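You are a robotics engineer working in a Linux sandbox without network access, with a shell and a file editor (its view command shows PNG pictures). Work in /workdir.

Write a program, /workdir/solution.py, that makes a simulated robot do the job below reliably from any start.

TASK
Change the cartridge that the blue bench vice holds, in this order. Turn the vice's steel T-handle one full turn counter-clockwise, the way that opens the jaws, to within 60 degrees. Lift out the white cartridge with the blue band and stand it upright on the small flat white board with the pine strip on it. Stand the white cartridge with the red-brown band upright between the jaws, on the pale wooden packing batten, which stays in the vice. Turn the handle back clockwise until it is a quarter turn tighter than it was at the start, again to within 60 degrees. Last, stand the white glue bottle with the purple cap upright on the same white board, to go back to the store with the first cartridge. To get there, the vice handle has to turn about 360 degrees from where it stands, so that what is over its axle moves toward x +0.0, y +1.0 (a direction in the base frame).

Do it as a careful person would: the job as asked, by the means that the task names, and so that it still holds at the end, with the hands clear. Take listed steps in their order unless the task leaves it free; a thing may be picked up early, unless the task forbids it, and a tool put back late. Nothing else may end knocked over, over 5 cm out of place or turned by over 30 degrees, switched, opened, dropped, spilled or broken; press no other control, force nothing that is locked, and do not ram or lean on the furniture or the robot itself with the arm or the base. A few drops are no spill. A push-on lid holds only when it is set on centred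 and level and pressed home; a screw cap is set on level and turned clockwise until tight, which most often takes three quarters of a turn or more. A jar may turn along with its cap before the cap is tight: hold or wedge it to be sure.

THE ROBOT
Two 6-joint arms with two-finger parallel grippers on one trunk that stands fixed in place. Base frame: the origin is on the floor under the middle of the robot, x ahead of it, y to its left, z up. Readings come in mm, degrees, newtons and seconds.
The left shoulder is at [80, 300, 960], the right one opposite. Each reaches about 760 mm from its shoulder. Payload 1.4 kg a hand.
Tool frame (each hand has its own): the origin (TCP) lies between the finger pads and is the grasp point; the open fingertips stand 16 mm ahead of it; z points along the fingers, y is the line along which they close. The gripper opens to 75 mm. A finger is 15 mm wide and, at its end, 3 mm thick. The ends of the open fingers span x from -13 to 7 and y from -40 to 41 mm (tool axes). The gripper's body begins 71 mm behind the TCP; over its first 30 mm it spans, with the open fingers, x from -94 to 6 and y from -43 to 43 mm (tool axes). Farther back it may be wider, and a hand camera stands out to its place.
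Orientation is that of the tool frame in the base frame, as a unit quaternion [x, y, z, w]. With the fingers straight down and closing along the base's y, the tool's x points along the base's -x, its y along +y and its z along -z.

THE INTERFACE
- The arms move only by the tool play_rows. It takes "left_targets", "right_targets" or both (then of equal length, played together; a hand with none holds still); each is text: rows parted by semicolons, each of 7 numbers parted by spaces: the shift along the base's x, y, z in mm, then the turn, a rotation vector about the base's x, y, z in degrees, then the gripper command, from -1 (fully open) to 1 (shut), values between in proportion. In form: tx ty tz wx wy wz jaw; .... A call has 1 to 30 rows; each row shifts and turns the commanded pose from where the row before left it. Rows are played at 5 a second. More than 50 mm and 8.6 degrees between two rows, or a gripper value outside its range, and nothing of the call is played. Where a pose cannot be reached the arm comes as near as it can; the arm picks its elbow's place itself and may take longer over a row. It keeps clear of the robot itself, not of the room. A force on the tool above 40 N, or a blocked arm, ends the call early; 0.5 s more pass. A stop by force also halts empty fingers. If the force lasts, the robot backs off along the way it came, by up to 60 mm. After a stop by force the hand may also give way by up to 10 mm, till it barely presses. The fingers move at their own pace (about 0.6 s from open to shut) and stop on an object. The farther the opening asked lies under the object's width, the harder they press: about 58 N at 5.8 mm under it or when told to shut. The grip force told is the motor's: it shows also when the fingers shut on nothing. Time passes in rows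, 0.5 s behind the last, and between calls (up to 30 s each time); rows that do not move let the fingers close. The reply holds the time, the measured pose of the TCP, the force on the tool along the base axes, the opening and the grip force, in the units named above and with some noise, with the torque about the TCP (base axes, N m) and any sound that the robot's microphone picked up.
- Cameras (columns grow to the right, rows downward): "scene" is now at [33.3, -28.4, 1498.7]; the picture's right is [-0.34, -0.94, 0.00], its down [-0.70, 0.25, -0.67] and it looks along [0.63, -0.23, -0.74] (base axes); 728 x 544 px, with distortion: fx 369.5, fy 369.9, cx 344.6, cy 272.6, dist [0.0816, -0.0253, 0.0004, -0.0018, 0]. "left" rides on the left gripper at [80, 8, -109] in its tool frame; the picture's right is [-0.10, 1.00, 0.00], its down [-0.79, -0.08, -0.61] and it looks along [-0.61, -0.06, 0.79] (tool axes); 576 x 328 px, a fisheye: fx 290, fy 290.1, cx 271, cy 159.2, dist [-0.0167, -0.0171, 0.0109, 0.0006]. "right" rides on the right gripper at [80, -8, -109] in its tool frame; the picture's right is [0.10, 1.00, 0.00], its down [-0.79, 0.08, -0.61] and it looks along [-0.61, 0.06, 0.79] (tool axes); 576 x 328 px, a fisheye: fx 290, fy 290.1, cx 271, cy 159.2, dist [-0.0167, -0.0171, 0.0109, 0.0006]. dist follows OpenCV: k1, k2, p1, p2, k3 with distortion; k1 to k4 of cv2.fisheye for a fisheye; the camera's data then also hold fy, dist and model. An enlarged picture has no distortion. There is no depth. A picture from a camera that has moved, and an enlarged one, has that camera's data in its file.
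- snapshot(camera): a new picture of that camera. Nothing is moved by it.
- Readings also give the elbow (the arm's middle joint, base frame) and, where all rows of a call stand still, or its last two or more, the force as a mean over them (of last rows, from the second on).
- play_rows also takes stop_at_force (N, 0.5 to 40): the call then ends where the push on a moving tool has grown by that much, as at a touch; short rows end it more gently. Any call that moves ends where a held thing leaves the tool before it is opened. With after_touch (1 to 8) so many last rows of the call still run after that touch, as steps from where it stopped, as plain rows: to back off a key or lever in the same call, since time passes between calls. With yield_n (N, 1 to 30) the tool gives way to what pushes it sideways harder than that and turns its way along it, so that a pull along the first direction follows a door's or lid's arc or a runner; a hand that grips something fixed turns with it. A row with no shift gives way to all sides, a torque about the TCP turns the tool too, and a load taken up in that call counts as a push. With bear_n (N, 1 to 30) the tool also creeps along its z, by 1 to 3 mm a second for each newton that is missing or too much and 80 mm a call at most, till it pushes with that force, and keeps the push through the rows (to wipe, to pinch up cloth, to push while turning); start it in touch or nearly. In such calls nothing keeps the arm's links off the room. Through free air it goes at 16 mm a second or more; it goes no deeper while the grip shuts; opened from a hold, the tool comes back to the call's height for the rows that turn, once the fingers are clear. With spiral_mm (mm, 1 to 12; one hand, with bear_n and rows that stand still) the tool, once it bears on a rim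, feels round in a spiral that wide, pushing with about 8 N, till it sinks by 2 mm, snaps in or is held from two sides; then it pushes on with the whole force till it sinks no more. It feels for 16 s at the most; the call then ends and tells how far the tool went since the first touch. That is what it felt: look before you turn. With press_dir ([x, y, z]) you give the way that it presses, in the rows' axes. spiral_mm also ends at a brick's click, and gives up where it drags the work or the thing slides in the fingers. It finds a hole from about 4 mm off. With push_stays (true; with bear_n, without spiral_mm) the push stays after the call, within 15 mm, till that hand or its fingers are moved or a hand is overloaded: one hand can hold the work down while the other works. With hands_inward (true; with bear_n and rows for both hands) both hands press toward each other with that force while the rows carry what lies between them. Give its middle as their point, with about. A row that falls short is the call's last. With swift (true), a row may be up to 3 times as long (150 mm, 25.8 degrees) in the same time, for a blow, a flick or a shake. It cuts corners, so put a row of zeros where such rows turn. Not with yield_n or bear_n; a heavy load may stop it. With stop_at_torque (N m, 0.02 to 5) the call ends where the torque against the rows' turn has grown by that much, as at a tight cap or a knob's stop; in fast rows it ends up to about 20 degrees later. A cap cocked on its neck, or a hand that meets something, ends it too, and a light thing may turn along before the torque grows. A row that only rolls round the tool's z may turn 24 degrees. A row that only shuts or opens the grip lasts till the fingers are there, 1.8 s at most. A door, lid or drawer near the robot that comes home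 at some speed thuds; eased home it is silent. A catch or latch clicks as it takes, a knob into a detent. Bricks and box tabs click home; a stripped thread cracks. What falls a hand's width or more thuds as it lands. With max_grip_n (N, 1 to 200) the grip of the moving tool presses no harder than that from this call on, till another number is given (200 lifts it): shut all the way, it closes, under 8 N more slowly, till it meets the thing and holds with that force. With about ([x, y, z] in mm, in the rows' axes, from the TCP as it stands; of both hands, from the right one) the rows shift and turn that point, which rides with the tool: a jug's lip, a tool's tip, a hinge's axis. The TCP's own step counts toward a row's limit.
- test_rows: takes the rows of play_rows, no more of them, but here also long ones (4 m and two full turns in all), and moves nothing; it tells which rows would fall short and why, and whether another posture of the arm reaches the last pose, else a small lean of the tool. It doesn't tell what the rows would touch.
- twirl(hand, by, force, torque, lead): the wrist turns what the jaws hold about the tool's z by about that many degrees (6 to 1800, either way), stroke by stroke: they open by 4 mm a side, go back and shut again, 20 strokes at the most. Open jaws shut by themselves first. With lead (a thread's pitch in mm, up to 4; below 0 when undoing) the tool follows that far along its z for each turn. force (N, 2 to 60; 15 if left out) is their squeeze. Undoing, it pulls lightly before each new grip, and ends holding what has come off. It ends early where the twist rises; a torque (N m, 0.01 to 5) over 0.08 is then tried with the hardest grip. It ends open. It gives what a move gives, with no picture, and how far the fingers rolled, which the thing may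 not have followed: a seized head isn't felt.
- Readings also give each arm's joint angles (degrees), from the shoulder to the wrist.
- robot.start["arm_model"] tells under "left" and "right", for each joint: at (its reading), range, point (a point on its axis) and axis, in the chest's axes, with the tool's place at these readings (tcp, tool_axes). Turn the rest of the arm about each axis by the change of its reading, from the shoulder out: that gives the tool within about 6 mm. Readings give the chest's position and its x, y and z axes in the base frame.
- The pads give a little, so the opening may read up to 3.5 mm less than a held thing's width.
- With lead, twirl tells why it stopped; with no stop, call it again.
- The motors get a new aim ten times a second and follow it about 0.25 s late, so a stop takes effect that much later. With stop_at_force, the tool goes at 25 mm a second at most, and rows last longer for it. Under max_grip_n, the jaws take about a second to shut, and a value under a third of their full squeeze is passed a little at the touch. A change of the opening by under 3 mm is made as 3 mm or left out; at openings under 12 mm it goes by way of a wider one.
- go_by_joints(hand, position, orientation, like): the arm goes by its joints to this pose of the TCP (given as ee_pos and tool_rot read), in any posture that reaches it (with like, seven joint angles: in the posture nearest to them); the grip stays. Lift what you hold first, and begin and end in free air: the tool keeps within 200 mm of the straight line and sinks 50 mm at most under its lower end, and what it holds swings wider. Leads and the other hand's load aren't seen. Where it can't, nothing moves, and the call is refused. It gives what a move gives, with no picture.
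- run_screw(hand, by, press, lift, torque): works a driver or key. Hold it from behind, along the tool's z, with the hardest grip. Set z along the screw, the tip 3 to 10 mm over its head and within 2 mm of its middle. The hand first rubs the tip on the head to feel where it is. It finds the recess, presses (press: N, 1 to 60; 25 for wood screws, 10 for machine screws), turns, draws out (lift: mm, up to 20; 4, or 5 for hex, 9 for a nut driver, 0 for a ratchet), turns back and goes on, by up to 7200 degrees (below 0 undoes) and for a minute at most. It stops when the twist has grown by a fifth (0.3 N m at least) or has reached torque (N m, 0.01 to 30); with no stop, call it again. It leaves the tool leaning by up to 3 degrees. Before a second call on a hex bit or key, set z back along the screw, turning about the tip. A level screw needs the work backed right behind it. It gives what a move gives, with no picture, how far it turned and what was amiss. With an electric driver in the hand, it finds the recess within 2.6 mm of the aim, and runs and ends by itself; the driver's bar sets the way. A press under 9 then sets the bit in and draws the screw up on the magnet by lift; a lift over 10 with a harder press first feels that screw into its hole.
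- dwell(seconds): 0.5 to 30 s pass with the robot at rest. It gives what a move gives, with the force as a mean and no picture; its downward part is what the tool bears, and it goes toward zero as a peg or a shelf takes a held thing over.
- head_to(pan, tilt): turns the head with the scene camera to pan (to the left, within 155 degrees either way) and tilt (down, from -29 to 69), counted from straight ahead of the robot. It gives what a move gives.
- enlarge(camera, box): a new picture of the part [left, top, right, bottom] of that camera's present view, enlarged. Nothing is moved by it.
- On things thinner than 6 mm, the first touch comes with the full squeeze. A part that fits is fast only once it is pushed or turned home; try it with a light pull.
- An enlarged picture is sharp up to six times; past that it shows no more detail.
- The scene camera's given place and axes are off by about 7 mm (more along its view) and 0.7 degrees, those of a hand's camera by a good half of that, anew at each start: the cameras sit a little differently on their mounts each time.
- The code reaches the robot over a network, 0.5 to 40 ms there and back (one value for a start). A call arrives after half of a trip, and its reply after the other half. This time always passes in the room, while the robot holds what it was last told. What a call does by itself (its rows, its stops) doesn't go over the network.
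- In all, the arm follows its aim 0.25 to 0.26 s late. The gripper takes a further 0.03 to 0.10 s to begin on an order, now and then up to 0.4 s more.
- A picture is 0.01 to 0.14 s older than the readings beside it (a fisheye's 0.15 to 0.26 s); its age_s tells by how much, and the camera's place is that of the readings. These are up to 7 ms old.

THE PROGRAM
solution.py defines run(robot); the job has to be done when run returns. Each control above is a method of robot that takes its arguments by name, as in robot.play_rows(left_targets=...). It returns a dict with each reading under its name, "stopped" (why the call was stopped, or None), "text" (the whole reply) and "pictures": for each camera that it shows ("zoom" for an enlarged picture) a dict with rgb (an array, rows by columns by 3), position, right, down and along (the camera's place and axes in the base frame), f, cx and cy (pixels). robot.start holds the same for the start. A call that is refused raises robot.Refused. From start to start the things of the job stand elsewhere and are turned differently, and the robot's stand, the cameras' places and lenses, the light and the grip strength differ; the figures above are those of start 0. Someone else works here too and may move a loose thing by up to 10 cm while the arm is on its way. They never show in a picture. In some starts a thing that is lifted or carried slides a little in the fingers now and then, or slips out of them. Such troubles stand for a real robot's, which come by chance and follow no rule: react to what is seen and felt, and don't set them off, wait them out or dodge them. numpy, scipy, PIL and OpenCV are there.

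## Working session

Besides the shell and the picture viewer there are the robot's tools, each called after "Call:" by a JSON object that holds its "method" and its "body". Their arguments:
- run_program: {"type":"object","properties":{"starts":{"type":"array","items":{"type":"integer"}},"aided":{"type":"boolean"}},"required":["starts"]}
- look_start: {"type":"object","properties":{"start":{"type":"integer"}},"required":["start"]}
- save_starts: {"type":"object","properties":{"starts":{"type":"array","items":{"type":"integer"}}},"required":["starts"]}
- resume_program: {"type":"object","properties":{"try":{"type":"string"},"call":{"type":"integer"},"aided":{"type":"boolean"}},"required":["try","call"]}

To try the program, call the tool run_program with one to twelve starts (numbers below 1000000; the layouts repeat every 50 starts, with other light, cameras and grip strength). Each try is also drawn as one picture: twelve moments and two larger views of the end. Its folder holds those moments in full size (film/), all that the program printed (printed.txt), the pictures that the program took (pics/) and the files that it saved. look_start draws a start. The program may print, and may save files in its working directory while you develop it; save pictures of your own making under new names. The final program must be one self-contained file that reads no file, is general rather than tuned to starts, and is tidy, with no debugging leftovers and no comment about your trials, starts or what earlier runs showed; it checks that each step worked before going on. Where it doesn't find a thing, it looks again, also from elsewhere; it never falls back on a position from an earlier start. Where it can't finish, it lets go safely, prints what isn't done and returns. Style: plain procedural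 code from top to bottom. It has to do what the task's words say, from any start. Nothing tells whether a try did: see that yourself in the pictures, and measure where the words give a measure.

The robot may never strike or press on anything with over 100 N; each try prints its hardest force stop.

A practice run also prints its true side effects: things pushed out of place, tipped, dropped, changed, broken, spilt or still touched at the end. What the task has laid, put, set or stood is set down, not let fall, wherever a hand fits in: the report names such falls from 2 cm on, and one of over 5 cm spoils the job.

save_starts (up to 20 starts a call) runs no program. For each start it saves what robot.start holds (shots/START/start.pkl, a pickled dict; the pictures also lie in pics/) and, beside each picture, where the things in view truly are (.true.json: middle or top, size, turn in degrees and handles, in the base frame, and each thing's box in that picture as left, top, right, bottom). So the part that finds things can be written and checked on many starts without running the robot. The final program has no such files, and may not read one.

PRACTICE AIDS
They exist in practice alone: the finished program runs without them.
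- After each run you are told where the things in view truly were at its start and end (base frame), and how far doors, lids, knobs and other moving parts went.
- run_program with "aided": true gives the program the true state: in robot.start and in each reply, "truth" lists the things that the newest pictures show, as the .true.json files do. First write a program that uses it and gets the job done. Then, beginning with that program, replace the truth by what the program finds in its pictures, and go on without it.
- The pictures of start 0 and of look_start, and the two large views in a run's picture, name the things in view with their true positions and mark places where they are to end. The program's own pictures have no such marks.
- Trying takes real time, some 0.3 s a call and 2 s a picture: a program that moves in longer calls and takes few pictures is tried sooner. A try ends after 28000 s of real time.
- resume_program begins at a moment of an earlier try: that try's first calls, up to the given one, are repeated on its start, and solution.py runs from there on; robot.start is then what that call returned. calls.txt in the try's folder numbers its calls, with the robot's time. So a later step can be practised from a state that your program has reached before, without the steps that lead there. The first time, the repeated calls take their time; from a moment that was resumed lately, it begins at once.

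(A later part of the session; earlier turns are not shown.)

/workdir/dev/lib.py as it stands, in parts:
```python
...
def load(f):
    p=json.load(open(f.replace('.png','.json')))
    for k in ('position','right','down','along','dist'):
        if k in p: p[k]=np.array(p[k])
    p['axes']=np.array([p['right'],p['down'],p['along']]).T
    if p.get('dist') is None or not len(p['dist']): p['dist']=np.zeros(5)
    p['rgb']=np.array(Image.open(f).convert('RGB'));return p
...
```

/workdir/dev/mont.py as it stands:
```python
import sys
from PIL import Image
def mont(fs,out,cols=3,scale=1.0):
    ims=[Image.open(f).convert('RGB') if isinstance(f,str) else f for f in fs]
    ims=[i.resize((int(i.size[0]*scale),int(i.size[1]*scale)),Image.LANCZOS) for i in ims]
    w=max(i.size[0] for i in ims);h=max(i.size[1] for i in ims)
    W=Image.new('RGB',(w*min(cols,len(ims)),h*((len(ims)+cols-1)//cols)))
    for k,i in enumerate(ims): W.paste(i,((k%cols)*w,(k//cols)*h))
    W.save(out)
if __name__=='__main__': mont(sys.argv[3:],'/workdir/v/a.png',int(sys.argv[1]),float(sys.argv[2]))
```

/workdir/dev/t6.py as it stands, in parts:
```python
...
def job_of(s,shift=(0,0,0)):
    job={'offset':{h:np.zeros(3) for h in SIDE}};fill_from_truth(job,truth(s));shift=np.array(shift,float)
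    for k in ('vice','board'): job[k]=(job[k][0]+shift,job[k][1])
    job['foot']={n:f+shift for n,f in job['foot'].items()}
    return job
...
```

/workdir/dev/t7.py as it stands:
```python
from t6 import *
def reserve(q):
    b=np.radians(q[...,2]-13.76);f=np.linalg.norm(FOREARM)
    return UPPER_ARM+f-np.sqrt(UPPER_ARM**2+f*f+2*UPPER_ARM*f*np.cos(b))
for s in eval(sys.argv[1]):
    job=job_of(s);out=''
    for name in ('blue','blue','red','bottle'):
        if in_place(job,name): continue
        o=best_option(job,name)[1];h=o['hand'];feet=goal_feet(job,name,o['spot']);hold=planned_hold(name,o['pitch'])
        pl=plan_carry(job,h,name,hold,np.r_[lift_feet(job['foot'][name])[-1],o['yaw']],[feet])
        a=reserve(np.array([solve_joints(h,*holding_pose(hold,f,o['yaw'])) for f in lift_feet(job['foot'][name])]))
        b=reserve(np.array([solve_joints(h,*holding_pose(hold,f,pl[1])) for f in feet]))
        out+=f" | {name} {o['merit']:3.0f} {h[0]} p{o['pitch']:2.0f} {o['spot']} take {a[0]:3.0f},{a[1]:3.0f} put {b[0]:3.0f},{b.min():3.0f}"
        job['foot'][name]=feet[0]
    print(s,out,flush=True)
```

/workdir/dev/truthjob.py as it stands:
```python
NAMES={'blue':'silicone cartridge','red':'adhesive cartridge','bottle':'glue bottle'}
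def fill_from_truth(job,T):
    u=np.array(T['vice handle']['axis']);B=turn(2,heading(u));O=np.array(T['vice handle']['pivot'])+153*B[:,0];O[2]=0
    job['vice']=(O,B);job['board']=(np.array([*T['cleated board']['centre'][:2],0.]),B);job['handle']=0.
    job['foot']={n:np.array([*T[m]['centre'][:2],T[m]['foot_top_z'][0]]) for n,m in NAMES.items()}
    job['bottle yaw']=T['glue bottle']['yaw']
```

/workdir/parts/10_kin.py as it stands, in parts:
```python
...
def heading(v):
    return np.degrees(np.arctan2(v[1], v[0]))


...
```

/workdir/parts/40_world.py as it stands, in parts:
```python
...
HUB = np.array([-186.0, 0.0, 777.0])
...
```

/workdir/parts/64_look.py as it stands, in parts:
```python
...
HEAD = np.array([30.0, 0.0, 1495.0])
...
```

Call:
{"method": "run_program", "body": {"starts": [30,31,32,33,34,35,36,37,38,39]}}

```text
start 30: the program ran to its end; ended at 555 s after 305 calls; force stops 0; side effects: none; picture: runs/028_start30/film.png
truly, at the start (base frame, mm): vice handle middle [538.0, -183.0, 777.0], turned to 720.0 degrees (shut 0.0, open 4900.0); silicone cartridge middle [637.0, -55.0, 940.0], turned 45.0 degrees; cleated board middle [701.0, 175.0, 868.0], turned 135.0 degrees; adhesive cartridge middle [458.0, 203.0, 977.0], turned 46.0 degrees; pale batten middle [652.0, -70.0, 808.0], turned 45.0 degrees; glue bottle middle [509.0, 361.0, 947.0], turned 4.0 degrees; vice jaw middle [623.0, -98.0, 813.0], slid to 6.0 (shut -2.0, open 55.0); pine cleat middle [701.0, 175.0, 886.0], turned 135.0 degrees
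truly, at the end (base frame, mm): vice handle middle [539.0, -182.0, 777.0], turned to 805.4 degrees (shut 0.0, open 4900.0); silicone cartridge middle [659.0, 135.0, 994.0], turned 109.0 degrees; cleated board middle [701.0, 175.0, 868.0], turned 135.0 degrees; adhesive cartridge middle [644.0, -62.0, 940.0], turned 15.0 degrees; pale batten middle [652.0, -70.0, 808.0], turned 45.0 degrees; glue bottle middle [569.0, 201.0, 964.0], turned -29.0 degrees
truly, parts that move: vice handle turns from 0 (shut) to 4900 (open) degrees: 720 at the start, 360.5 to 805.4 on the way, 805.4 at the end; vice jaw slides from -2 (shut) to 55 (open) mm: 6 at the start, 2 to 6.9 on the way, 6.9 at the end; front right carcass screw slides from -1 (shut) to 23 (open) mm: 0 at the start, 0 to 0 on the way, 0 at the end; right cleat screw slides from -1 (shut) to 27 (open) mm: 26 at the start, 26 to 26 on the way, 26 at the end; left cleat screw slides from -1 (shut) to 27 (open) mm: 26 at the start, 26 to 26 on the way, 26 at the end; back right carcass screw slides from -1 (shut) to 23 (open) mm: 0 at the start, 0 to 0 on the way, 0 at the end

start 31: the program ran to its end; ended at 672 s after 368 calls; force stops 0; side effects: none; picture: runs/028_start31/film.png
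truly, at the start (base frame, mm): vice handle middle [609.0, -183.0, 777.0], turned to 720.0 degrees (shut 0.0, open 4900.0); silicone cartridge middle [708.0, -55.0, 940.0], turned 45.0 degrees; cleated board middle [783.0, 165.0, 868.0], turned 135.0 degrees; adhesive cartridge middle [467.0, 281.0, 977.0], turned 94.0 degrees; pale batten middle [722.0, -70.0, 808.0], turned 45.0 degrees; glue bottle middle [588.0, 272.0, 947.0], turned 42.0 degrees; vice jaw middle [694.0, -98.0, 813.0], slid to 6.0 (shut -2.0, open 55.0)
truly, at the end (base frame, mm): vice handle middle [610.0, -182.0, 777.0], turned to 800.7 degrees (shut 0.0, open 4900.0); silicone cartridge middle [723.0, 143.0, 994.0], turned 41.0 degrees; cleated board middle [783.0, 165.0, 868.0], turned 135.0 degrees; adhesive cartridge middle [716.0, -62.0, 940.0], turned 75.0 degrees; pale batten middle [723.0, -70.0, 808.0], turned 45.0 degrees; glue bottle middle [637.0, 200.0, 964.0], turned -33.0 degrees
truly, parts that move: vice handle turns from 0 (shut) to 4900 (open) degrees: 720 at the start, 367.3 to 800.7 on the way, 800.7 at the end; vice jaw slides from -2 (shut) to 55 (open) mm: 6 at the start, 2.1 to 6.9 on the way, 6.9 at the end; left cleat screw slides from -1 (shut) to 27 (open) mm: 26 at the start, 26 to 26 on the way, 26 at the end; right cleat screw slides from -1 (shut) to 27 (open) mm: 26 at the start, 26 to 26 on the way, 26 at the end; back right carcass screw slides from -1 (shut) to 23 (open) mm: 0 at the start, 0 to 0 on the way, 0 at the end; front right carcass screw slides from -1 (shut) to 23 (open) mm: 0 at the start, 0 to 0 on the way, 0 at the end

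start 32: the program ran to its end; ended at 464 s after 266 calls; force stops 0; side effects: none; picture: runs/028_start32/film.png
truly, at the start (base frame, mm): vice handle middle [201.0, -510.0, 777.0], turned to 720.0 degrees (shut 0.0, open 4900.0); silicone cartridge middle [362.0, -490.0, 940.0], turned 0.0 degrees; cleated board middle [525.0, -450.0, 868.0], turned 90.0 degrees; adhesive cartridge middle [463.0, -64.0, 977.0], turned 169.0 degrees; pale batten middle [361.0, -510.0, 808.0], turned 0.0 degrees; glue bottle middle [540.0, -188.0, 947.0], turned 143.0 degrees; vice jaw middle [322.0, -510.0, 813.0], slid to 6.0 (shut -2.0, open 55.0); pine cleat middle [525.0, -450.0, 886.0], turned 90.0 degrees; worktop end piece middle [575.0, -700.0, 914.0], turned 0.0 degrees
truly, at the end (base frame, mm): vice handle middle [202.0, -510.0, 777.0], turned to 804.5 degrees (shut 0.0, open 4900.0); silicone cartridge middle [461.0, -558.0, 994.0], turned -2.0 degrees; cleated board middle [525.0, -450.0, 868.0], turned 90.0 degrees; adhesive cartridge middle [362.0, -493.0, 940.0], turned 90.0 degrees; pale batten middle [362.0, -510.0, 808.0], turned 0.0 degrees; glue bottle middle [451.0, -346.0, 964.0], turned 175.0 degrees
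truly, parts that move: vice handle turns from 0 (shut) to 4900 (open) degrees: 720 at the start, 350 to 804.5 on the way, 804.5 at the end; vice jaw slides from -2 (shut) to 55 (open) mm: 6 at the start, 1.9 to 6.9 on the way, 6.9 at the end; right cleat screw slides from -1 (shut) to 27 (open) mm: 26 at the start, 26 to 26 on the way, 26 at the end; left cleat screw slides from -1 (shut) to 27 (open) mm: 26 at the start, 26 to 26 on the way, 26 at the end; back right carcass screw slides from -1 (shut) to 23 (open) mm: 0 at the start, 0 to 0 on the way, 0 at the end; front right carcass screw slides from -1 (shut) to 23 (open) mm: 0 at the start, 0 to 0 on the way, 0 at the end

start 33: the program ran to its end; ended at 517 s after 293 calls; force stops 1, the hardest at 40 N; side effects: none; picture: runs/028_start33/film.png
truly, at the start (base frame, mm): vice handle middle [201.0, -560.0, 777.0], turned to 720.0 degrees (shut 0.0, open 4900.0); silicone cartridge middle [362.0, -540.0, 940.0], turned 0.0 degrees; cleated board middle [570.0, -445.0, 868.0], turned 90.0 degrees; adhesive cartridge middle [454.0, -180.0, 977.0], turned -101.0 degrees; pale batten middle [361.0, -560.0, 808.0], turned 0.0 degrees; glue bottle middle [544.0, -222.0, 947.0], turned 89.0 degrees; vice jaw middle [322.0, -560.0, 813.0], slid to 6.0 (shut -2.0, open 55.0); pine cleat middle [570.0, -445.0, 886.0], turned 90.0 degrees; worktop end piece middle [620.0, -695.0, 914.0], turned 0.0 degrees
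truly, at the end (base frame, mm): vice handle middle [202.0, -560.0, 777.0], turned to 810.0 degrees (shut 0.0, open 4900.0); silicone cartridge middle [509.0, -447.0, 994.0], turned 11.0 degrees; cleated board middle [570.0, -445.0, 868.0], turned 90.0 degrees; adhesive cartridge middle [362.0, -544.0, 940.0], turned -120.0 degrees; pale batten middle [362.0, -560.0, 808.0], turned 0.0 degrees; glue bottle middle [497.0, -325.0, 964.0], turned 86.0 degrees
truly, parts that move: vice handle turns from 0 (shut) to 4900 (open) degrees: 720 at the start, 344.5 to 810 on the way, 810 at the end; vice jaw slides from -2 (shut) to 55 (open) mm: 6 at the start, 1.8 to 7 on the way, 7 at the end; left cleat screw slides from -1 (shut) to 27 (open) mm: 26 at the start, 26 to 26 on the way, 26 at the end; front right carcass screw slides from -1 (shut) to 23 (open) mm: 0 at the start, 0 to 0 on the way, 0 at the end; back right carcass screw slides from -1 (shut) to 23 (open) mm: 0 at the start, 0 to 0 on the way, 0 at the end

start 34: the program ran to its end; ended at 456 s after 262 calls; force stops 0; side effects: none; picture: runs/028_start34/film.png
truly, at the start (base frame, mm): vice handle middle [251.0, -460.0, 777.0], turned to 720.0 degrees (shut 0.0, open 4900.0); silicone cartridge middle [412.0, -440.0, 940.0], turned 0.0 degrees; cleated board middle [592.0, -400.0, 868.0], turned 90.0 degrees; adhesive cartridge middle [483.0, -18.0, 977.0], turned -70.0 degrees; pale batten middle [411.0, -460.0, 808.0], turned 0.0 degrees; glue bottle middle [572.0, -185.0, 947.0], turned 158.0 degrees; vice jaw middle [372.0, -460.0, 813.0], slid to 6.0 (shut -2.0, open 55.0); pine cleat middle [592.0, -400.0, 886.0], turned 90.0 degrees; worktop end piece middle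 [642.0, -650.0, 914.0], turned 0.0 degrees
truly, at the end (base frame, mm): vice handle middle [252.0, -460.0, 777.0], turned to 805.0 degrees (shut 0.0, open 4900.0); silicone cartridge middle [531.0, -510.0, 994.0], turned -1.0 degrees; cleated board middle [592.0, -400.0, 868.0], turned 90.0 degrees; adhesive cartridge middle [412.0, -446.0, 940.0], turned -120.0 degrees; pale batten middle [412.0, -460.0, 808.0], turned 0.0 degrees; glue bottle middle [517.0, -293.0, 964.0], turned 179.0 degrees
truly, parts that move: vice handle turns from 0 (shut) to 4900 (open) degrees: 720 at the start, 350 to 805 on the way, 805 at the end; vice jaw slides from -2 (shut) to 55 (open) mm: 6 at the start, 1.9 to 6.9 on the way, 6.9 at the end; back right carcass screw slides from -1 (shut) to 23 (open) mm: 0 at the start, 0 to 0 on the way, 0 at the end; front right carcass screw slides from -1 (shut) to 23 (open) mm: 0 at the start, 0 to 0 on the way, 0 at the end; left cleat screw slides from -1 (shut) to 27 (open) mm: 26 at the start, 26 to 26 on the way, 26 at the end; right cleat screw slides from -1 (shut) to 27 (open) mm: 26 at the start, 26 to 26 on the way, 26 at the end

start 35: the program ran to its end; ended at 493 s after 279 calls; force stops 0; side effects: none; picture: runs/028_start35/film.png
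truly, at the start (base frame, mm): vice handle middle [251.0, -510.0, 777.0], turned to 720.0 degrees (shut 0.0, open 4900.0); silicone cartridge middle [412.0, -490.0, 940.0], turned 0.0 degrees; cleated board middle [620.0, -355.0, 868.0], turned 90.0 degrees; adhesive cartridge middle [472.0, -21.0, 977.0], turned 86.0 degrees; pale batten middle [411.0, -510.0, 808.0], turned 0.0 degrees; glue bottle middle [488.0, -151.0, 947.0], turned 115.0 degrees; vice jaw middle [372.0, -510.0, 813.0], slid to 6.0 (shut -2.0, open 55.0)
truly, at the end (base frame, mm): vice handle middle [252.0, -510.0, 777.0], turned to 804.6 degrees (shut 0.0, open 4900.0); silicone cartridge middle [552.0, -407.0, 994.0], turned 14.0 degrees; cleated board middle [620.0, -355.0, 868.0], turned 90.0 degrees; adhesive cartridge middle [412.0, -487.0, 940.0], turned 60.0 degrees; pale batten middle [412.0, -510.0, 808.0], turned 0.0 degrees; glue bottle middle [551.0, -249.0, 964.0], turned 174.0 degrees
truly, parts that move: vice handle turns from 0 (shut) to 4900 (open) degrees: 720 at the start, 354.5 to 804.6 on the way, 804.6 at the end; vice jaw slides from -2 (shut) to 55 (open) mm: 6 at the start, 1.9 to 6.9 on the way, 6.9 at the end; right cleat screw slides from -1 (shut) to 27 (open) mm: 26 at the start, 26 to 26 on the way, 26 at the end; left cleat screw slides from -1 (shut) to 27 (open) mm: 26 at the start, 26 to 26 on the way, 26 at the end; back right carcass screw slides from -1 (shut) to 23 (open) mm: 0 at the start, 0 to 0 on the way, 0 at the end; front right carcass screw slides from -1 (shut) to 23 (open) mm: 0 at the start, 0 to 0 on the way, 0 at the end

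start 36: the program ran to its end; ended at 435 s after 253 calls; force stops 0; side effects: none; picture: runs/028_start36/film.png
truly, at the start (base frame, mm): vice handle middle [301.0, -510.0, 777.0], turned to 720.0 degrees (shut 0.0, open 4900.0); silicone cartridge middle [462.0, -490.0, 940.0], turned 0.0 degrees; cleated board middle [670.0, -396.0, 868.0], turned 90.0 degrees; adhesive cartridge middle [545.0, -59.0, 977.0], turned 50.0 degrees; pale batten middle [461.0, -510.0, 808.0], turned 0.0 degrees; glue bottle middle [526.0, -185.0, 947.0], turned -127.0 degrees; vice jaw middle [422.0, -510.0, 813.0], slid to 6.0 (shut -2.0, open 55.0)
truly, at the end (base frame, mm): vice handle middle [302.0, -510.0, 777.0], turned to 806.2 degrees (shut 0.0, open 4900.0); silicone cartridge middle [609.0, -449.0, 994.0], turned 10.0 degrees; cleated board middle [670.0, -396.0, 868.0], turned 90.0 degrees; adhesive cartridge middle [462.0, -500.0, 940.0], turned 30.0 degrees; pale batten middle [462.0, -510.0, 808.0], turned 0.0 degrees; glue bottle middle [606.0, -296.0, 964.0], turned -171.0 degrees
truly, parts that move: vice handle turns from 0 (shut) to 4900 (open) degrees: 720 at the start, 345.8 to 806.2 on the way, 806.2 at the end; vice jaw slides from -2 (shut) to 55 (open) mm: 6 at the start, 1.8 to 7 on the way, 7 at the end; right cleat screw slides from -1 (shut) to 27 (open) mm: 26 at the start, 26 to 26 on the way, 26 at the end; left cleat screw slides from -1 (shut) to 27 (open) mm: 26 at the start, 26 to 26 on the way, 26 at the end; back right carcass screw slides from -1 (shut) to 23 (open) mm: 0 at the start, 0 to 0 on the way, 0 at the end; front right carcass screw slides from -1 (shut) to 23 (open) mm: 0 at the start, 0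 to 0 on the way, 0 at the end

start 37: the program ran to its end; ended at 582 s after 325 calls; force stops 0; side effects: none; picture: runs/028_start37/film.png
truly, at the start (base frame, mm): vice handle middle [201.0, -510.0, 777.0], turned to 720.0 degrees (shut 0.0, open 4900.0); silicone cartridge middle [362.0, -490.0, 940.0], turned 0.0 degrees; cleated board middle [570.0, -398.0, 868.0], turned 90.0 degrees; adhesive cartridge middle [498.0, -40.0, 977.0], turned -166.0 degrees; pale batten middle [361.0, -510.0, 808.0], turned 0.0 degrees; glue bottle middle [570.0, -170.0, 947.0], turned -23.0 degrees; vice jaw middle [322.0, -510.0, 813.0], slid to 6.0 (shut -2.0, open 55.0); worktop end piece middle [620.0, -648.0, 914.0], turned 0.0 degrees; pine cleat middle [570.0, -398.0, 886.0], turned 90.0 degrees
truly, at the end (base frame, mm): vice handle middle [202.0, -510.0, 777.0], turned to 805.1 degrees (shut 0.0, open 4900.0); silicone cartridge middle [510.0, -457.0, 994.0], turned 34.0 degrees; cleated board middle [570.0, -398.0, 868.0], turned 90.0 degrees; adhesive cartridge middle [362.0, -526.0, 940.0], turned 120.0 degrees; pale batten middle [362.0, -510.0, 808.0], turned 0.0 degrees; glue bottle middle [498.0, -293.0, 964.0], turned -6.0 degrees
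truly, parts that move: vice handle turns from 0 (shut) to 4900 (open) degrees: 720 at the start, 354.8 to 805.1 on the way, 805.1 at the end; vice jaw slides from -2 (shut) to 55 (open) mm: 6 at the start, 1.9 to 6.9 on the way, 6.9 at the end; left cleat screw slides from -1 (shut) to 27 (open) mm: 26 at the start, 26 to 26 on the way, 26 at the end; back right carcass screw slides from -1 (shut) to 23 (open) mm: 0 at the start, 0 to 0 on the way, 0 at the end; front right carcass screw slides from -1 (shut) to 23 (open) mm: 0 at the start, 0 to 0 on the way, 0 at the end; right cleat screw slides from -1 (shut) to 27 (open) mm: 26 at the start, 26 to 26 on the way, 26 at the end

start 38: the program ran to its end; ended at 378 s after 226 calls; force stops 0; side effects: adhesive tipped; adhesive on the floor; picture: runs/028_start38/film.png
truly, at the start (base frame, mm): vice handle middle [460.0, 301.0, 777.0], turned to 720.0 degrees (shut 0.0, open 4900.0); silicone cartridge middle [440.0, 462.0, 940.0], turned 90.0 degrees; cleated board middle [341.0, 670.0, 868.0], turned -180.0 degrees; adhesive cartridge middle [17.0, 584.0, 977.0], turned -60.0 degrees; pale batten middle [460.0, 461.0, 808.0], turned 90.0 degrees; glue bottle middle [110.0, 621.0, 947.0], turned -95.0 degrees; vice jaw middle [460.0, 422.0, 813.0], slid to 6.0 (shut -2.0, open 55.0); pine cleat middle [341.0, 670.0, 886.0], turned -180.0 degrees
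truly, at the end (base frame, mm): vice handle middle [460.0, 297.0, 777.0], turned to 357.8 degrees (shut 0.0, open 4900.0); silicone cartridge middle [395.0, 607.0, 995.0], turned 109.0 degrees; cleated board middle [341.0, 670.0, 868.0], turned -180.0 degrees; pale batten middle [460.0, 461.0, 808.0], turned 90.0 degrees; glue bottle middle [111.0, 622.0, 948.0], turned -94.0 degrees; front right carcass screw middle [170.0, 898.0, 1023.0], slid to 0.0 (shut -1.0, open 23.0); blanking cap middle [150.0, -1060.0, 912.0], turned 90.0 degrees; pine cleat middle [341.0, 670.0, 886.0], turned -180.0 degrees
truly, parts that move: vice handle turns from 0 (shut) to 4900 (open) degrees: 720 at the start, 357.8 to 720 on the way, 357.8 at the end; vice jaw slides from -2 (shut) to 55 (open) mm: 6 at the start, 2 to 6 on the way, 2 at the end; left cleat screw slides from -1 (shut) to 27 (open) mm: 26 at the start, 26 to 26 on the way, 26 at the end; front right carcass screw slides from -1 (shut) to 23 (open) mm: 0 at the start, 0 to 0 on the way, 0 at the end; right cleat screw slides from -1 (shut) to 27 (open) mm: 26 at the start, 26 to 26 on the way, 26 at the end; back right carcass screw slides from -1 (shut) to 23 (open) mm: 0 at the start, 0 to 0 on the way, 0 at the end
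Stopped, as the red-band cartridge isn't seen standing anywhere. Not done: standing the red-band cartridge between the jaws, closing the vice a quarter turn tighter than it was, standing the glue bottle on the board, making sure that all still stands in its place.

start 39: the program ran to its end; ended at 508 s after 281 calls; force stops 0; side effects: none; picture: runs/028_start39/film.png
truly, at the start (base frame, mm): vice handle middle [574.0, -148.0, 777.0], turned to 720.0 degrees (shut 0.0, open 4900.0); silicone cartridge middle [672.0, -20.0, 940.0], turned 45.0 degrees; cleated board middle [759.0, 122.0, 868.0], turned 135.0 degrees; adhesive cartridge middle [506.0, 341.0, 977.0], turned -116.0 degrees; pale batten middle [687.0, -35.0, 808.0], turned 45.0 degrees; glue bottle middle [587.0, 284.0, 947.0], turned -10.0 degrees; vice jaw middle [659.0, -62.0, 813.0], slid to 6.0 (shut -2.0, open 55.0)
truly, at the end (base frame, mm): vice handle middle [574.0, -147.0, 777.0], turned to 802.8 degrees (shut 0.0, open 4900.0); silicone cartridge middle [695.0, 97.0, 994.0], turned 55.0 degrees; cleated board middle [759.0, 122.0, 868.0], turned 135.0 degrees; adhesive cartridge middle [675.0, -22.0, 940.0], turned -105.0 degrees; pale batten middle [687.0, -34.0, 808.0], turned 45.0 degrees; glue bottle middle [630.0, 162.0, 964.0], turned -36.0 degrees
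truly, parts that move: vice handle turns from 0 (shut) to 4900 (open) degrees: 720 at the start, 360.3 to 802.8 on the way, 802.8 at the end; vice jaw slides from -2 (shut) to 55 (open) mm: 6 at the start, 2 to 6.9 on the way, 6.9 at the end; right cleat screw slides from -1 (shut) to 27 (open) mm: 26 at the start, 26 to 26 on the way, 26 at the end; left cleat screw slides from -1 (shut) to 27 (open) mm: 26 at the start, 26 to 26 on the way, 26 at the end; back right carcass screw slides from -1 (shut) to 23 (open) mm: 0 at the start, 0 to 0 on the way, 0 at the end; front right carcass screw slides from -1 (shut) to 23 (open) mm: 0 at the start, 0 to 0 on the way, 0 at the end
```

View /workdir/runs/028_start38/film.png

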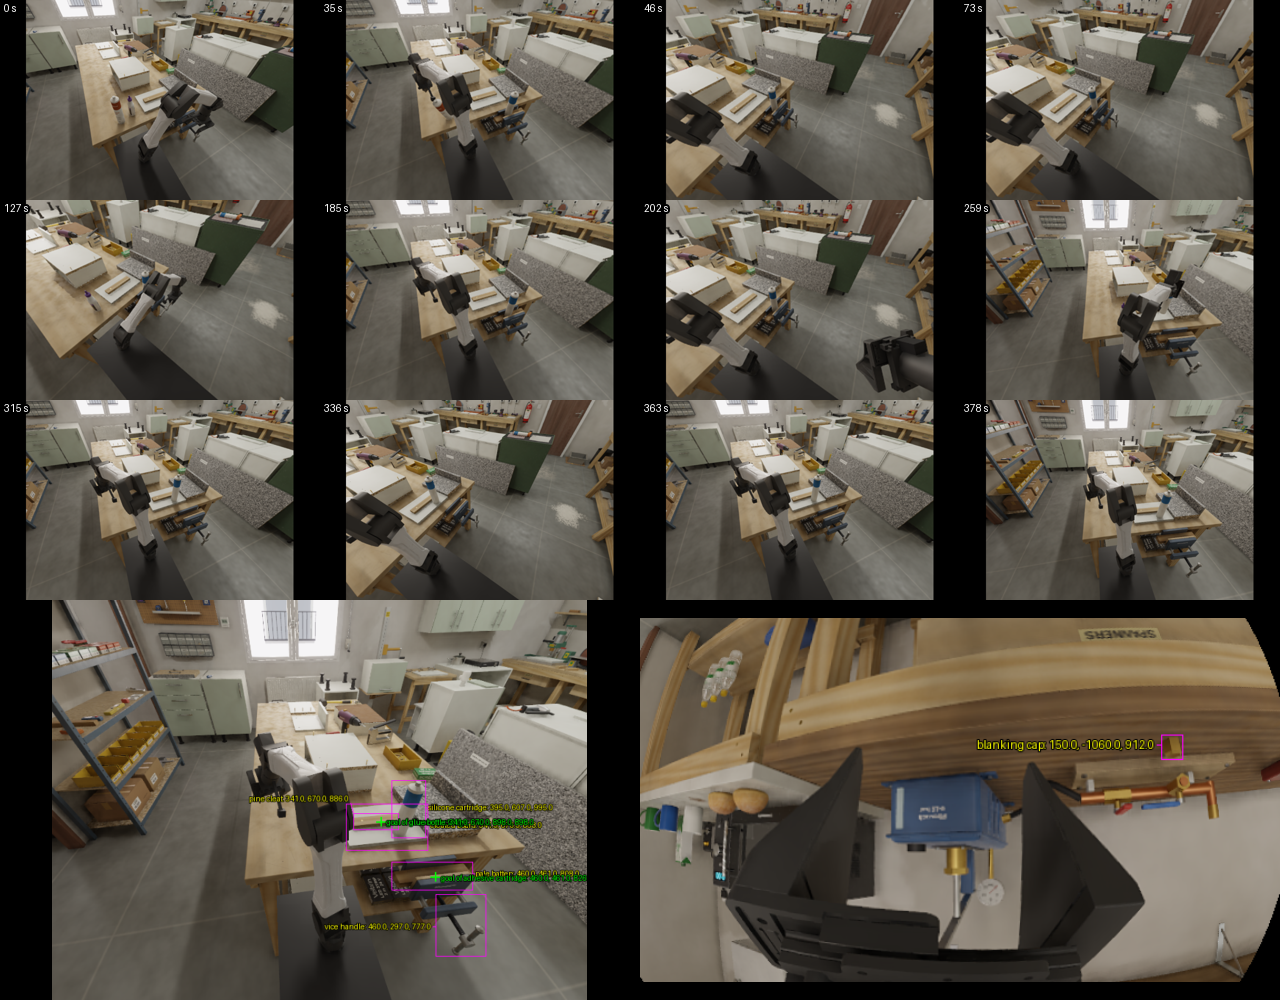

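```bash
cd /workdir; ls runs/028_start38 runs/028_start38/pics | head -60; head -20 runs/028_start38/calls.txt | cut -c1-220
```

```text
runs/028_start38:
calls.txt
film
film.png
pics
printed.txt
solution.py

runs/028_start38/pics:
000_left.json
000_left.png
000_right.json
000_right.png
000_scene.json
000_scene.png
008_scene.json
008_scene.png
010_zoom.json
010_zoom.png
012_zoom.json
012_zoom.png
015_scene.json
015_scene.png
017_zoom.json
017_zoom.png
019_zoom.json
019_zoom.png
022_scene.json
022_scene.png
024_scene.json
024_scene.png
026_scene.json
026_scene.png
028_left.json
028_left.png
029_left.json
029_left.png
035_right.json
035_right.png
036_right.json
036_right.png
041_scene.json
041_scene.png
043_scene.json
043_scene.png
045_scene.json
045_scene.png
047_left.json
047_left.png
048_left.json
048_left.png
052_zoom.json
052_zoom.png
054_zoom.json
054_zoom.png
059_left.json
059_left.png
079_left.json
079_left.png
100_left.json
1 4.1 s play_rows
2 10.4 s play_rows
3 14.0 s play_rows
4 19.6 s play_rows
5 20.7 s head_to
6 20.7 s snapshot
7 22.0 s head_to
8 22.0 s enlarge
9 23.6 s head_to
10 23.7 s enlarge
11 29.2 s head_to
12 29.2 s snapshot
13 31.9 s head_to
14 31.9 s enlarge
15 33.5 s head_to
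16 33.5 s enlarge
17 35.2 s head_to
18 35.2 s snapshot
19 36.7 s head_to
20 36.8 s snapshot
```

Call:
{"method": "save_starts", "body": {"starts": [30,31,32,33,34,35,36,37,38,39]}}

```text
shots/30: start.pkl, pics/000_scene.true.json, pics/000_right.true.json, pics/000_left.true.json
shots/31: start.pkl, pics/000_scene.true.json, pics/000_right.true.json, pics/000_left.true.json
shots/32: start.pkl, pics/000_scene.true.json, pics/000_right.true.json, pics/000_left.true.json
shots/33: start.pkl, pics/000_scene.true.json, pics/000_right.true.json, pics/000_left.true.json
shots/34: start.pkl, pics/000_scene.true.json, pics/000_right.true.json, pics/000_left.true.json
shots/35: start.pkl, pics/000_scene.true.json, pics/000_right.true.json, pics/000_left.true.json
shots/36: start.pkl, pics/000_scene.true.json, pics/000_right.true.json, pics/000_left.true.json
shots/37: start.pkl, pics/000_scene.true.json, pics/000_right.true.json, pics/000_left.true.json
shots/38: start.pkl, pics/000_scene.true.json, pics/000_right.true.json, pics/000_left.true.json
shots/39: start.pkl, pics/000_scene.true.json, pics/000_right.true.json, pics/000_left.true.json
```

```bash
cd /workdir; P=runs/028_start38/pics; sed -n 20,60p runs/028_start38/calls.txt | tr '\n' ';'; python3 dev/mont.py 3 0.8 $P/000_scene.png $P/008_scene.png $P/015_scene.png $P/028_left.png $P/035_right.png $P/047_left.png $P/024_scene.png $P/043_scene.png $P/000_left.png; python3 - <<'EOF'
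import pickle,json
for s in range(40):
    d=pickle.load(open(f'/workdir/shots/{s}/start.pkl','rb')) if True else None
    t=json.load(open(f'/workdir/shots/{s}/pics/000_scene.true.json'))
    print(s,d['head pan, tilt'],d['left_ee_pos'],d['right_ee_pos'])
EOF
```

```text
20 36.8 s snapshot;21 38.7 s head_to;22 38.7 s snapshot;23 41.9 s play_rows;24 41.9 s snapshot;25 41.9 s snapshot;26 45.5 s play_rows;27 52.3 s play_rows;28 53.8 s play_rows;29 53.8 s snapshot;30 53.9 s snapshot;31 60.6 s play_rows;32 61.7 s play_rows;33 63.2 s head_to;34 63.2 s snapshot;35 64.7 s head_to;36 64.7 s snapshot;37 66.6 s head_to;38 66.7 s snapshot;39 69.9 s play_rows;40 69.9 s snapshot;41 69.9 s snapshot;42 73.4 s play_rows;43 75.1 s head_to;44 75.1 s enlarge;45 77.9 s head_to;46 77.9 s enlarge;47 95.2 s play_rows;48 96.0 s play_rows;49 97.1 s play_rows;50 97.1 s snapshot;51 99.0 s play_rows;52 100.3 s play_rows;53 101.5 s play_rows;54 103.0 s play_rows;55 105.0 s play_rows;56 106.3 s play_rows;57 107.9 s play_rows;58 109.4 s play_rows;59 111.0 s play_rows;60 112.1 s play_rows;0 [-19.7, 48.1] [398.9, 299.9, 885.6] [398.3, -300.4, 884.3]
1 [-34.7, 45.6] [398.5, 300.4, 884.5] [394.1, -297.6, 884.4]
2 [14.8, 57.0] [379.1, 410.0, 885.9] [398.5, -302.3, 884.3]
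3 [9.7, 47.9] [378.9, 409.7, 885.6] [395.4, -302.8, 884.3]
4 [1.2, 50.0] [306.7, 298.7, 884.7] [397.5, -297.4, 884.3]
5 [-22.5, 48.0] [397.5, 299.8, 885.0] [394.3, -300.7, 884.2]
6 [2.2, 50.5] [397.0, 303.0, 885.6] [397.2, -299.8, 884.4]
7 [-36.1, 52.9] [397.2, 302.1, 885.6] [190.9, -626.9, 888.9]
8 [-36.2, 45.7] [395.0, 298.0, 886.7] [189.5, -628.3, 889.8]
9 [-26.1, 44.0] [396.7, 302.4, 885.7] [188.8, -622.3, 887.0]
10 [-26.2, 55.2] [397.6, 299.9, 885.4] [188.4, -628.2, 889.8]
11 [1.3, 45.3] [379.2, 408.7, 887.0] [398.2, -297.4, 884.5]
12 [-25.8, 51.9] [398.9, 299.9, 885.1] [188.7, -627.7, 889.3]
13 [5.4, 52.2] [307.1, 302.6, 885.3] [397.7, -300.3, 884.5]
14 [-27.0, 57.9] [396.4, 299.9, 886.0] [191.5, -627.0, 889.7]
15 [-3.0, 41.6] [380.7, 408.8, 885.9] [397.4, -299.6, 884.8]
16 [9.3, 42.4] [306.3, 299.9, 885.0] [397.2, -303.0, 884.6]
17 [1.1, 58.1] [395.8, 299.9, 890.7] [398.4, -300.9, 884.6]
18 [-18.3, 50.8] [397.1, 297.8, 885.5] [397.4, -298.3, 884.6]
19 [10.4, 48.9] [305.9, 297.8, 885.1] [399.1, -298.9, 884.6]
20 [-35.0, 51.8] [396.4, 300.4, 886.5] [188.4, -626.0, 890.2]
21 [1.0, 40.6] [379.0, 408.4, 886.5] [397.5, -300.6, 884.5]
22 [-40.9, 46.9] [396.9, 299.9, 884.7] [188.1, -623.4, 889.8]
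23 [0.6, 43.1] [497.4, 299.2, 887.2] [398.2, -296.8, 884.6]
24 [-41.1, 41.7] [394.1, 301.2, 891.4] [188.6, -627.0, 890.6]
25 [-1.6, 46.4] [378.0, 408.5, 885.3] [398.2, -300.5, 884.5]
26 [-33.9, 51.3] [397.5, 297.7, 896.4] [188.2, -626.6, 889.7]
27 [-7.1, 60.7] [395.4, 299.5, 886.6] [397.9, -299.4, 884.2]
28 [-27.9, 45.7] [399.3, 298.3, 884.2] [191.2, -627.5, 889.0]
29 [-23.3, 60.3] [397.5, 302.4, 885.5] [306.4, -299.7, 884.4]
30 [5.4, 54.4] [306.6, 300.8, 885.6] [394.2, -301.0, 884.4]
31 [-3.0, 39.9] [300.9, 243.8, 884.8] [397.7, -299.4, 884.4]
32 [-42.6, 59.0] [397.2, 297.8, 886.8] [190.4, -627.7, 891.4]
33 [-45.4, 41.6] [399.2, 300.3, 886.5] [188.0, -625.6, 881.6]
34 [-34.2, 50.3] [394.1, 300.9, 892.0] [397.1, -297.2, 884.4]
35 [-37.3, 48.3] [399.3, 300.8, 885.4] [188.9, -627.8, 890.0]
36 [-25.0, 56.8] [397.7, 299.7, 885.3] [189.0, -628.0, 890.0]
37 [-42.9, 46.3] [393.8, 302.0, 888.4] [188.5, -626.2, 883.2]
38 [61.9, 43.4] [398.0, 299.1, 885.8] [393.7, -300.9, 884.7]
39 [6.5, 44.1] [302.8, 299.9, 891.0] [397.7, -300.0, 884.1]
```

View /workdir/v/a.png

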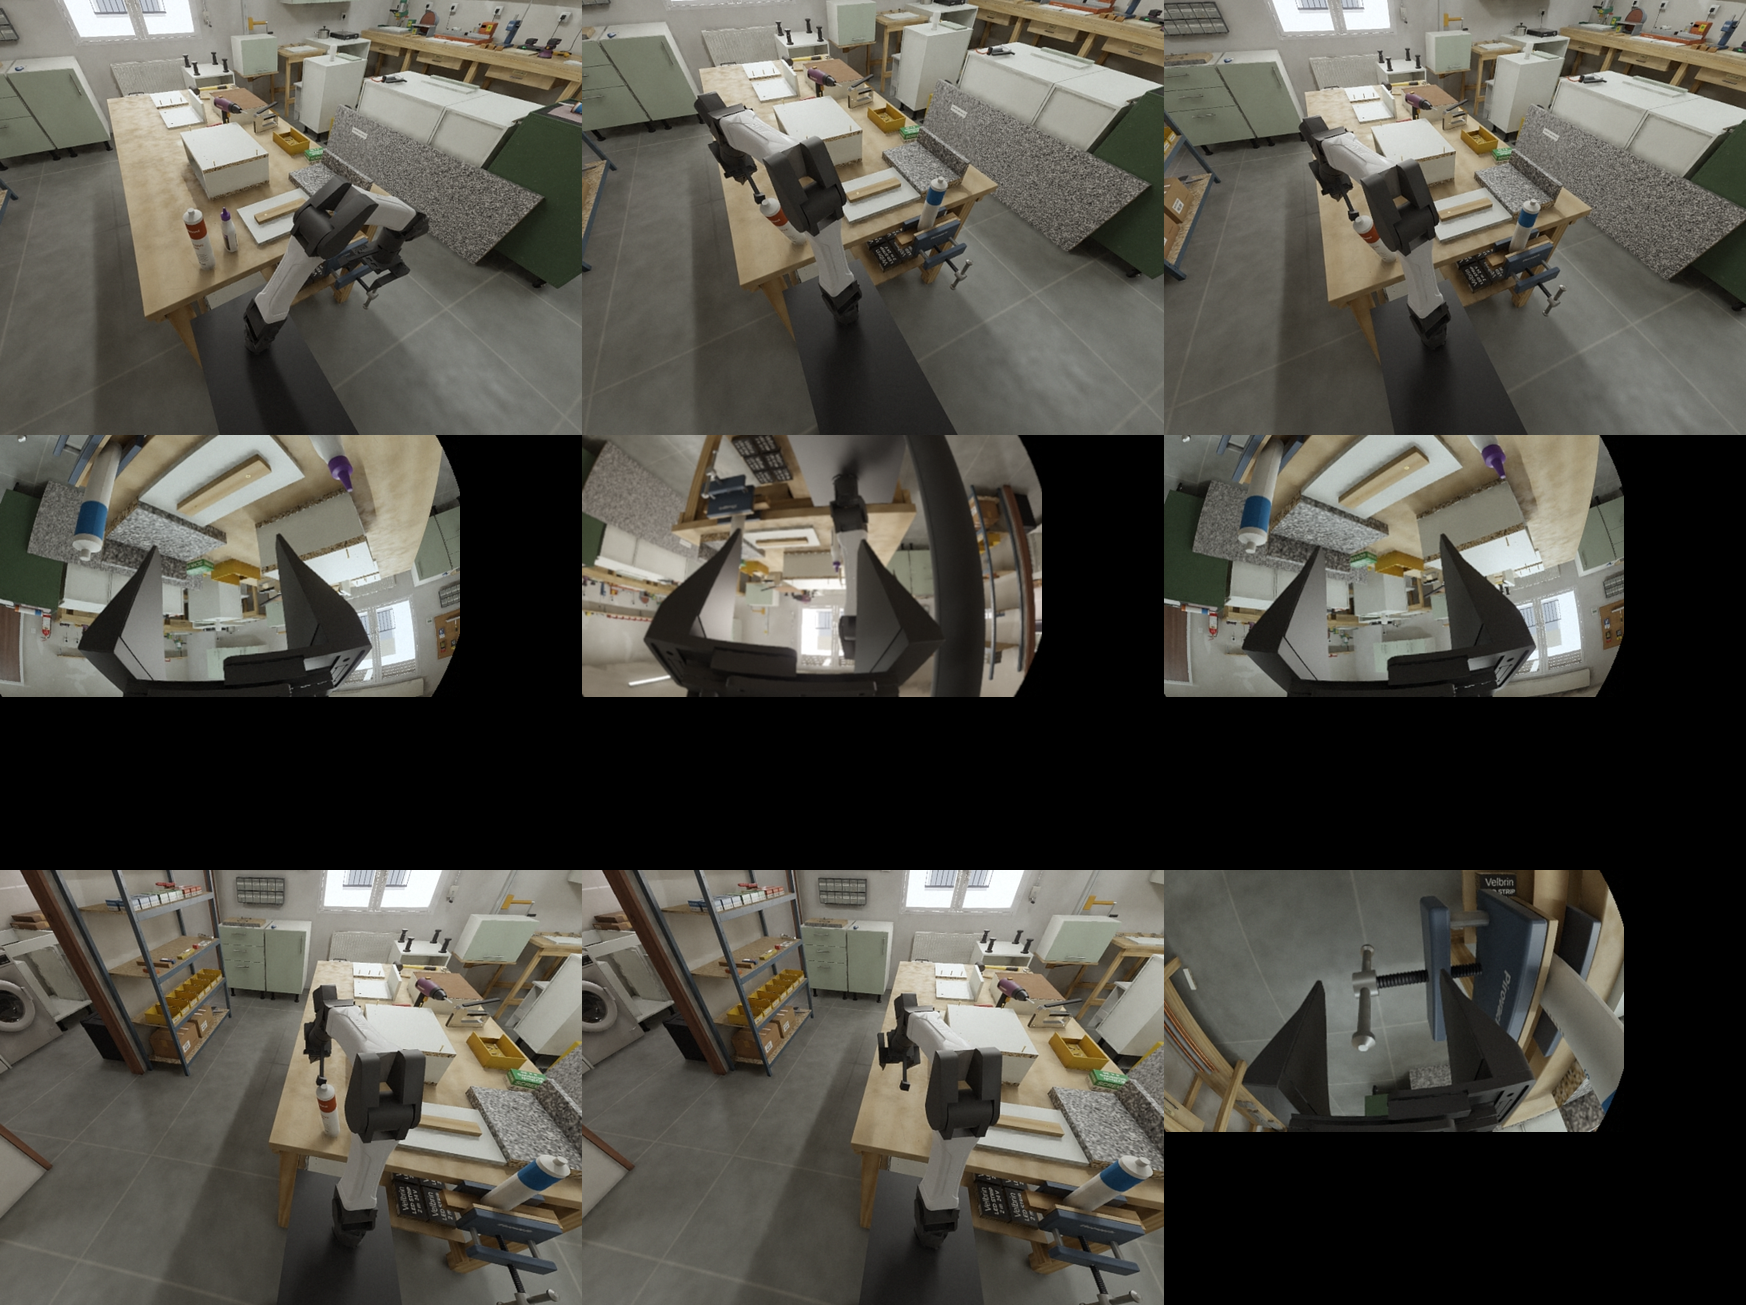

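```bash
cd /workdir; python3 dev/t7.py "range(30,40)"; cat dev/t22.py | head -40; cat > dev/t8.py <<'EOF'
from t6 import *
for s in range(40):
    job=job_of(s);v=job['vice'];d=pickle.load(open(f'/workdir/shots/{s}/start.pkl','rb'));pan=d['head pan, tilt'][0]
    pts={'hub':v[0]+v[1]@HUB,'board':job['board'][0],**job['foot']}
    print(s,'yaw %3.0f pan %4.0f'%(heading(v[1][:,0]),pan),' '.join('%s %4.0f/%3.0f'%(k,heading(p-HEAD)-pan,np.hypot(*(p-HEAD)[:2])) for k,p in pts.items()),'red',((job['foot']['red']-v[0])@v[1])[:2].round(),'bottle',((job['foot']['bottle']-v[0])@v[1])[:2].round())
EOF
python3 dev/t8.py
```

```text
30  | blue  44 l p 8 (-1, 0) take  67, 45 put  67, 52 | red  51 r p16 (0, 12) take  70, 55 put  94, 90 | bottle  44 l p34 (-1, 105) take 224,206 put 135,122
31  | blue  17 r p 0 (0, 62) take  64, 47 put  76, 74 | blue  40 l p 0 (-1, 0) take  60, 43 put  43, 35 | red  39 r p 0 (0, 12) take  42, 33 put  62, 60 | bottle  43 l p34 (-1, 105) take  99, 85 put  59, 50
32  | blue  49 r p16 (-1, -105) take 331,273 put 205,184 | red  50 r p24 (0, 12) take 193,171 put 298,251 | bottle  42 r p34 (-1, 105) take 131,115 put 258,238
33  | blue  52 r p32 (-1, 0) take 247,193 put 148,126 | red  47 r p24 (0, 12) take 221,195 put 275,250 | bottle  27 r p34 (-1, 120) take  60, 46 put 118,105
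34  | blue  49 r p16 (-1, -105) take 315,261 put 176,159 | red  52 r p24 (0, 12) take 158,138 put 283,233 | bottle  41 r p34 (-1, 105) take 135,120 put 205,190
35  | blue  51 r p24 (-1, 0) take 269,216 put 156,137 | red  48 r p24 (0, 12) take 155,134 put 265,235 | bottle  38 r p28 (-1, 105) take 130,115 put  88, 78
36  | blue  51 r p24 (-1, -55) take 233,187 put 100, 86 | red  47 r p24 (0, 12) take 108, 89 put 232,203 | bottle  42 r p28 (-1, 105) take 180,164 put 158,151
37  | blue  50 r p24 (-1, -55) take 299,241 put 178,156 | red  51 r p24 (0, -12) take 159,138 put 288,175 | bottle  41 r p34 (-1, 105) take 119,104 put 223,207
38  | blue  51 l p24 (-1, -55) take 259,208 put 191,166 | red  44 l p32 (0, 12) take 250,219 put 222,211 | bottle  42 l p34 (-1, 55) take 319,292 put 233,214
39  | blue  36 l p 0 (-1, 0) take  61, 44 put  55, 46 | red  36 l p 8 (0, 12) take 225,206 put  45, 42 | bottle  44 l p34 (-1, 105) take 156,141 put  80, 69
from lib import *
exec(open('dev/truthjob.py').read())
def truth(s):
    T={}
    for c in ['scene','right','left']:
        for t in json.load(open(f'shots/{s}/pics/000_{c}.true.json'))['things']: T[t['name']]=t
    return T
if __name__=='__main__':
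  job={};fill_from_truth(job,truth(14));job['vice']=(job['vice'][0]+[4,20,3],job['vice'][1]);hand='right'
  angles=np.arange(-200,50,10.);print('    ',angles.astype(int))
  for facing in (-90,90):
    for lean in range(-90,91,10):
        rot=aim(facing,90.+lean);R=stroke_room(job,hand,rot,angles)
        if np.diag(R).max()>0: print(facing,'%4d'%lean,' '.join('%4d'%x if x>-9 else '   .' for x in np.diag(R)))
  for a in (-150,-90,0,15):
    rot=aim(-90,90.);q=crank_joints(hand,job['vice'],np.array(a*1.),rot);t=unit(knob_at(job['vice'],a+1.)-knob_at(job['vice'],a-1.))
    l=joint_lead(hand,q,KNOB_PINCH,12*t);print(a,q,l,link_frames(hand,q+l)[3][0]-link_frames(hand,q)[3][0])
0 yaw   0 pan  -20 hub  -42/521 board   -6/708 blue  -26/617 red   15/570 bottle   11/506 red [137. 413.] bottle [ 70. 386.]
1 yaw   0 pan  -35 hub  -32/500 board    6/674 blue  -14/583 red   34/479 bottle   20/467 red [ 98. 454.] bottle [ 71. 341.]
2 yaw  45 pan   15 hub  -39/576 board   -2/708 blue  -23/648 red   24/468 bottle   14/583 red [ 76. 488.] bottle [172. 380.]
3 yaw  45 pan   10 hub  -32/529 board    4/705 blue  -15/609 red   29/482 bottle   20/587 red [ 90. 438.] bottle [177. 336.]
4 yaw  45 pan    1 hub  -21/484 board   15/681 blue   -3/572 red   25/480 bottle   31/558 red [ 65. 286.] bottle [155. 316.]
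5 yaw   0 pan  -22 hub  -39/521 board   -4/716 blue  -23/617 red   23/528 bottle   14/631 red [ 97. 467.] bottle [193. 367.]
6 yaw   0 pan    2 hub  -38/362 board   -5/691 blue  -24/518 red   21/624 bottle   11/560 red [ 91. 460.] bottle [ 65. 335.]
7 yaw   0 pan  -36 hub  -39/578 board   -8/719 blue  -22/634 red    9/483 bottle    7/593 red [ 98. 339.] bottle [189. 274.]
8 yaw   0 pan  -36 hub  -33/546 board   -3/706 blue  -16/621 red   28/508 bottle   19/550 red [121. 434.] bottle [143. 343.]
9 yaw   0 pan  -26 hub  -43/546 board   -3/677 blue  -26/621 red   19/465 bottle   10/474 red [ 81. 454.] bottle [ 74. 377.]
10 yaw   0 pan  -26 hub  -38/566 board   -1/720 blue  -22/653 red   20/500 bottle   22/597 red [ 66. 454.] bottle [165. 469.]
11 yaw  45 pan    1 hub  -21/484 board   10/676 blue   -3/572 red   40/470 bottle   25/500 red [ 80. 409.] bottle [ 83. 279.]
12 yaw   0 pan  -26 hub  -39/566 board   -3/727 blue  -23/653 red   20/503 bottle   13/628 red [ 69. 455.] bottle [182. 375.]
13 yaw  45 pan    5 hub  -23/550 board   12/735 blue   -7/642 red   31/555 bottle   32/669 red [109. 402.] bottle [224. 401.]
14 yaw   0 pan  -27 hub  -47/530 board  -10/675 blue  -29/592 red   12/472 bottle    3/483 red [126. 390.] bottle [110. 314.]
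15 yaw  45 pan   -3 hub  -21/576 board    7/736 blue   -5/648 red   34/504 bottle   26/613 red [ 99. 413.] bottle [181. 314.]
16 yaw  45 pan    9 hub  -27/550 board    9/725 blue  -11/642 red   28/561 bottle   31/656 red [116. 411.] bottle [215. 436.]
17 yaw   0 pan    1 hub  -37/362 board  -12/703 blue  -23/518 red   19/610 bottle    9/688 red [ 92. 419.] bottle [196. 333.]
18 yaw   0 pan  -18 hub  -44/521 board   -9/718 blue  -27/617 red   14/536 bottle    9/681 red [104. 423.] bottle [242. 353.]
19 yaw  45 pan   10 hub  -28/550 board   -0/746 blue  -12/642 red   26/569 bottle   11/542 red [123. 399.] bottle [ 58. 275.]
20 yaw   0 pan  -35 hub  -39/530 board   -2/673 blue  -21/592 red   28/458 bottle   21/586 red [124. 456.] bottle [238. 369.]
21 yaw  45 pan    1 hub  -25/576 board    7/751 blue   -9/648 red   38/497 bottle   18/519 red [104. 484.] bottle [ 78. 313.]
22 yaw   0 pan  -41 hub  -33/530 board    4/679 blue  -15/592 red   21/478 bottle    7/481 red [120. 351.] bottle [ 67. 240.]
23 yaw  45 pan    1 hub  -25/576 board    4/733 blue   -9/648 red   29/487 bottle   20/520 red [ 81. 412.] bottle [ 85. 324.]
24 yaw   0 pan  -41 hub  -33/530 board    6/664 blue  -15/592 red   34/452 bottle   22/462 red [117. 452.] bottle [106. 360.]
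25 yaw  45 pan   -2 hub  -21/529 board   16/693 blue   -4/609 red   38/465 bottle   20/510 red [ 70. 423.] bottle [ 65. 258.]
26 yaw   0 pan  -34 hub  -30/566 board    4/737 blue  -15/653 red   28/524 bottle   19/538 red [ 90. 455.] bottle [ 90. 376.]
27 yaw   0 pan   -7 hub  -28/362 board    5/691 blue  -14/518 red   32/635 bottle   28/703 red [ 96. 474.] bottle [178. 456.]
28 yaw   0 pan  -28 hub  -41/546 board   -1/675 blue  -24/621 red   22/516 bottle   15/557 red [132. 459.] bottle [162. 387.]
29 yaw   0 pan  -23 hub  -46/546 board  -16/710 blue  -29/621 red   20/475 bottle   -3/510 red [ 93. 480.] bottle [ 76. 284.]
30 yaw  45 pan    5 hub  -28/529 board    9/693 blue  -11/609 red   20/474 bottle   32/600 red [ 56. 330.] bottle [204. 405.]
31 yaw  45 pan   -3 hub  -17/596 board   15/771 blue   -2/680 red   36/520 bottle   29/621 red [ 68. 429.] bottle [147. 337.]
32 yaw   0 pan  -43 hub  -32/530 board    0/669 blue  -13/592 red   34/438 bottle   22/544 red [102. 446.] bottle [179. 322.]
33 yaw   0 pan  -45 hub  -30/578 board    6/700 blue  -13/634 red   22/461 bottle   22/560 red [ 93. 380.] bottle [183. 338.]
34 yaw   0 pan  -34 hub  -33/500 board   -1/690 blue  -15/583 red   32/453 bottle   15/573 red [ 72. 442.] bottle [161. 275.]
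35 yaw   0 pan  -37 hub  -32/546 board    6/689 blue  -15/621 red   35/442 bottle   19/482 red [ 61. 489.] bottle [ 77. 359.]
36 yaw   0 pan  -25 hub  -39/566 board   -7/753 blue  -24/653 red   18/518 bottle    5/529 red [ 84. 451.] bottle [ 65. 325.]
37 yaw   0 pan  -43 hub  -31/530 board    7/671 blue  -13/592 red   38/470 bottle   25/566 red [137. 470.] bottle [209. 340.]
38 yaw  90 pan   62 hub  -29/510 board    3/739 blue  -13/618 red   29/584 bottle   21/626 red [123. 443.] bottle [160. 350.]
39 yaw  45 pan    6 hub  -24/550 board    3/739 blue   -8/642 red   29/586 bottle   21/625 red [138. 393.] bottle [155. 296.]
```

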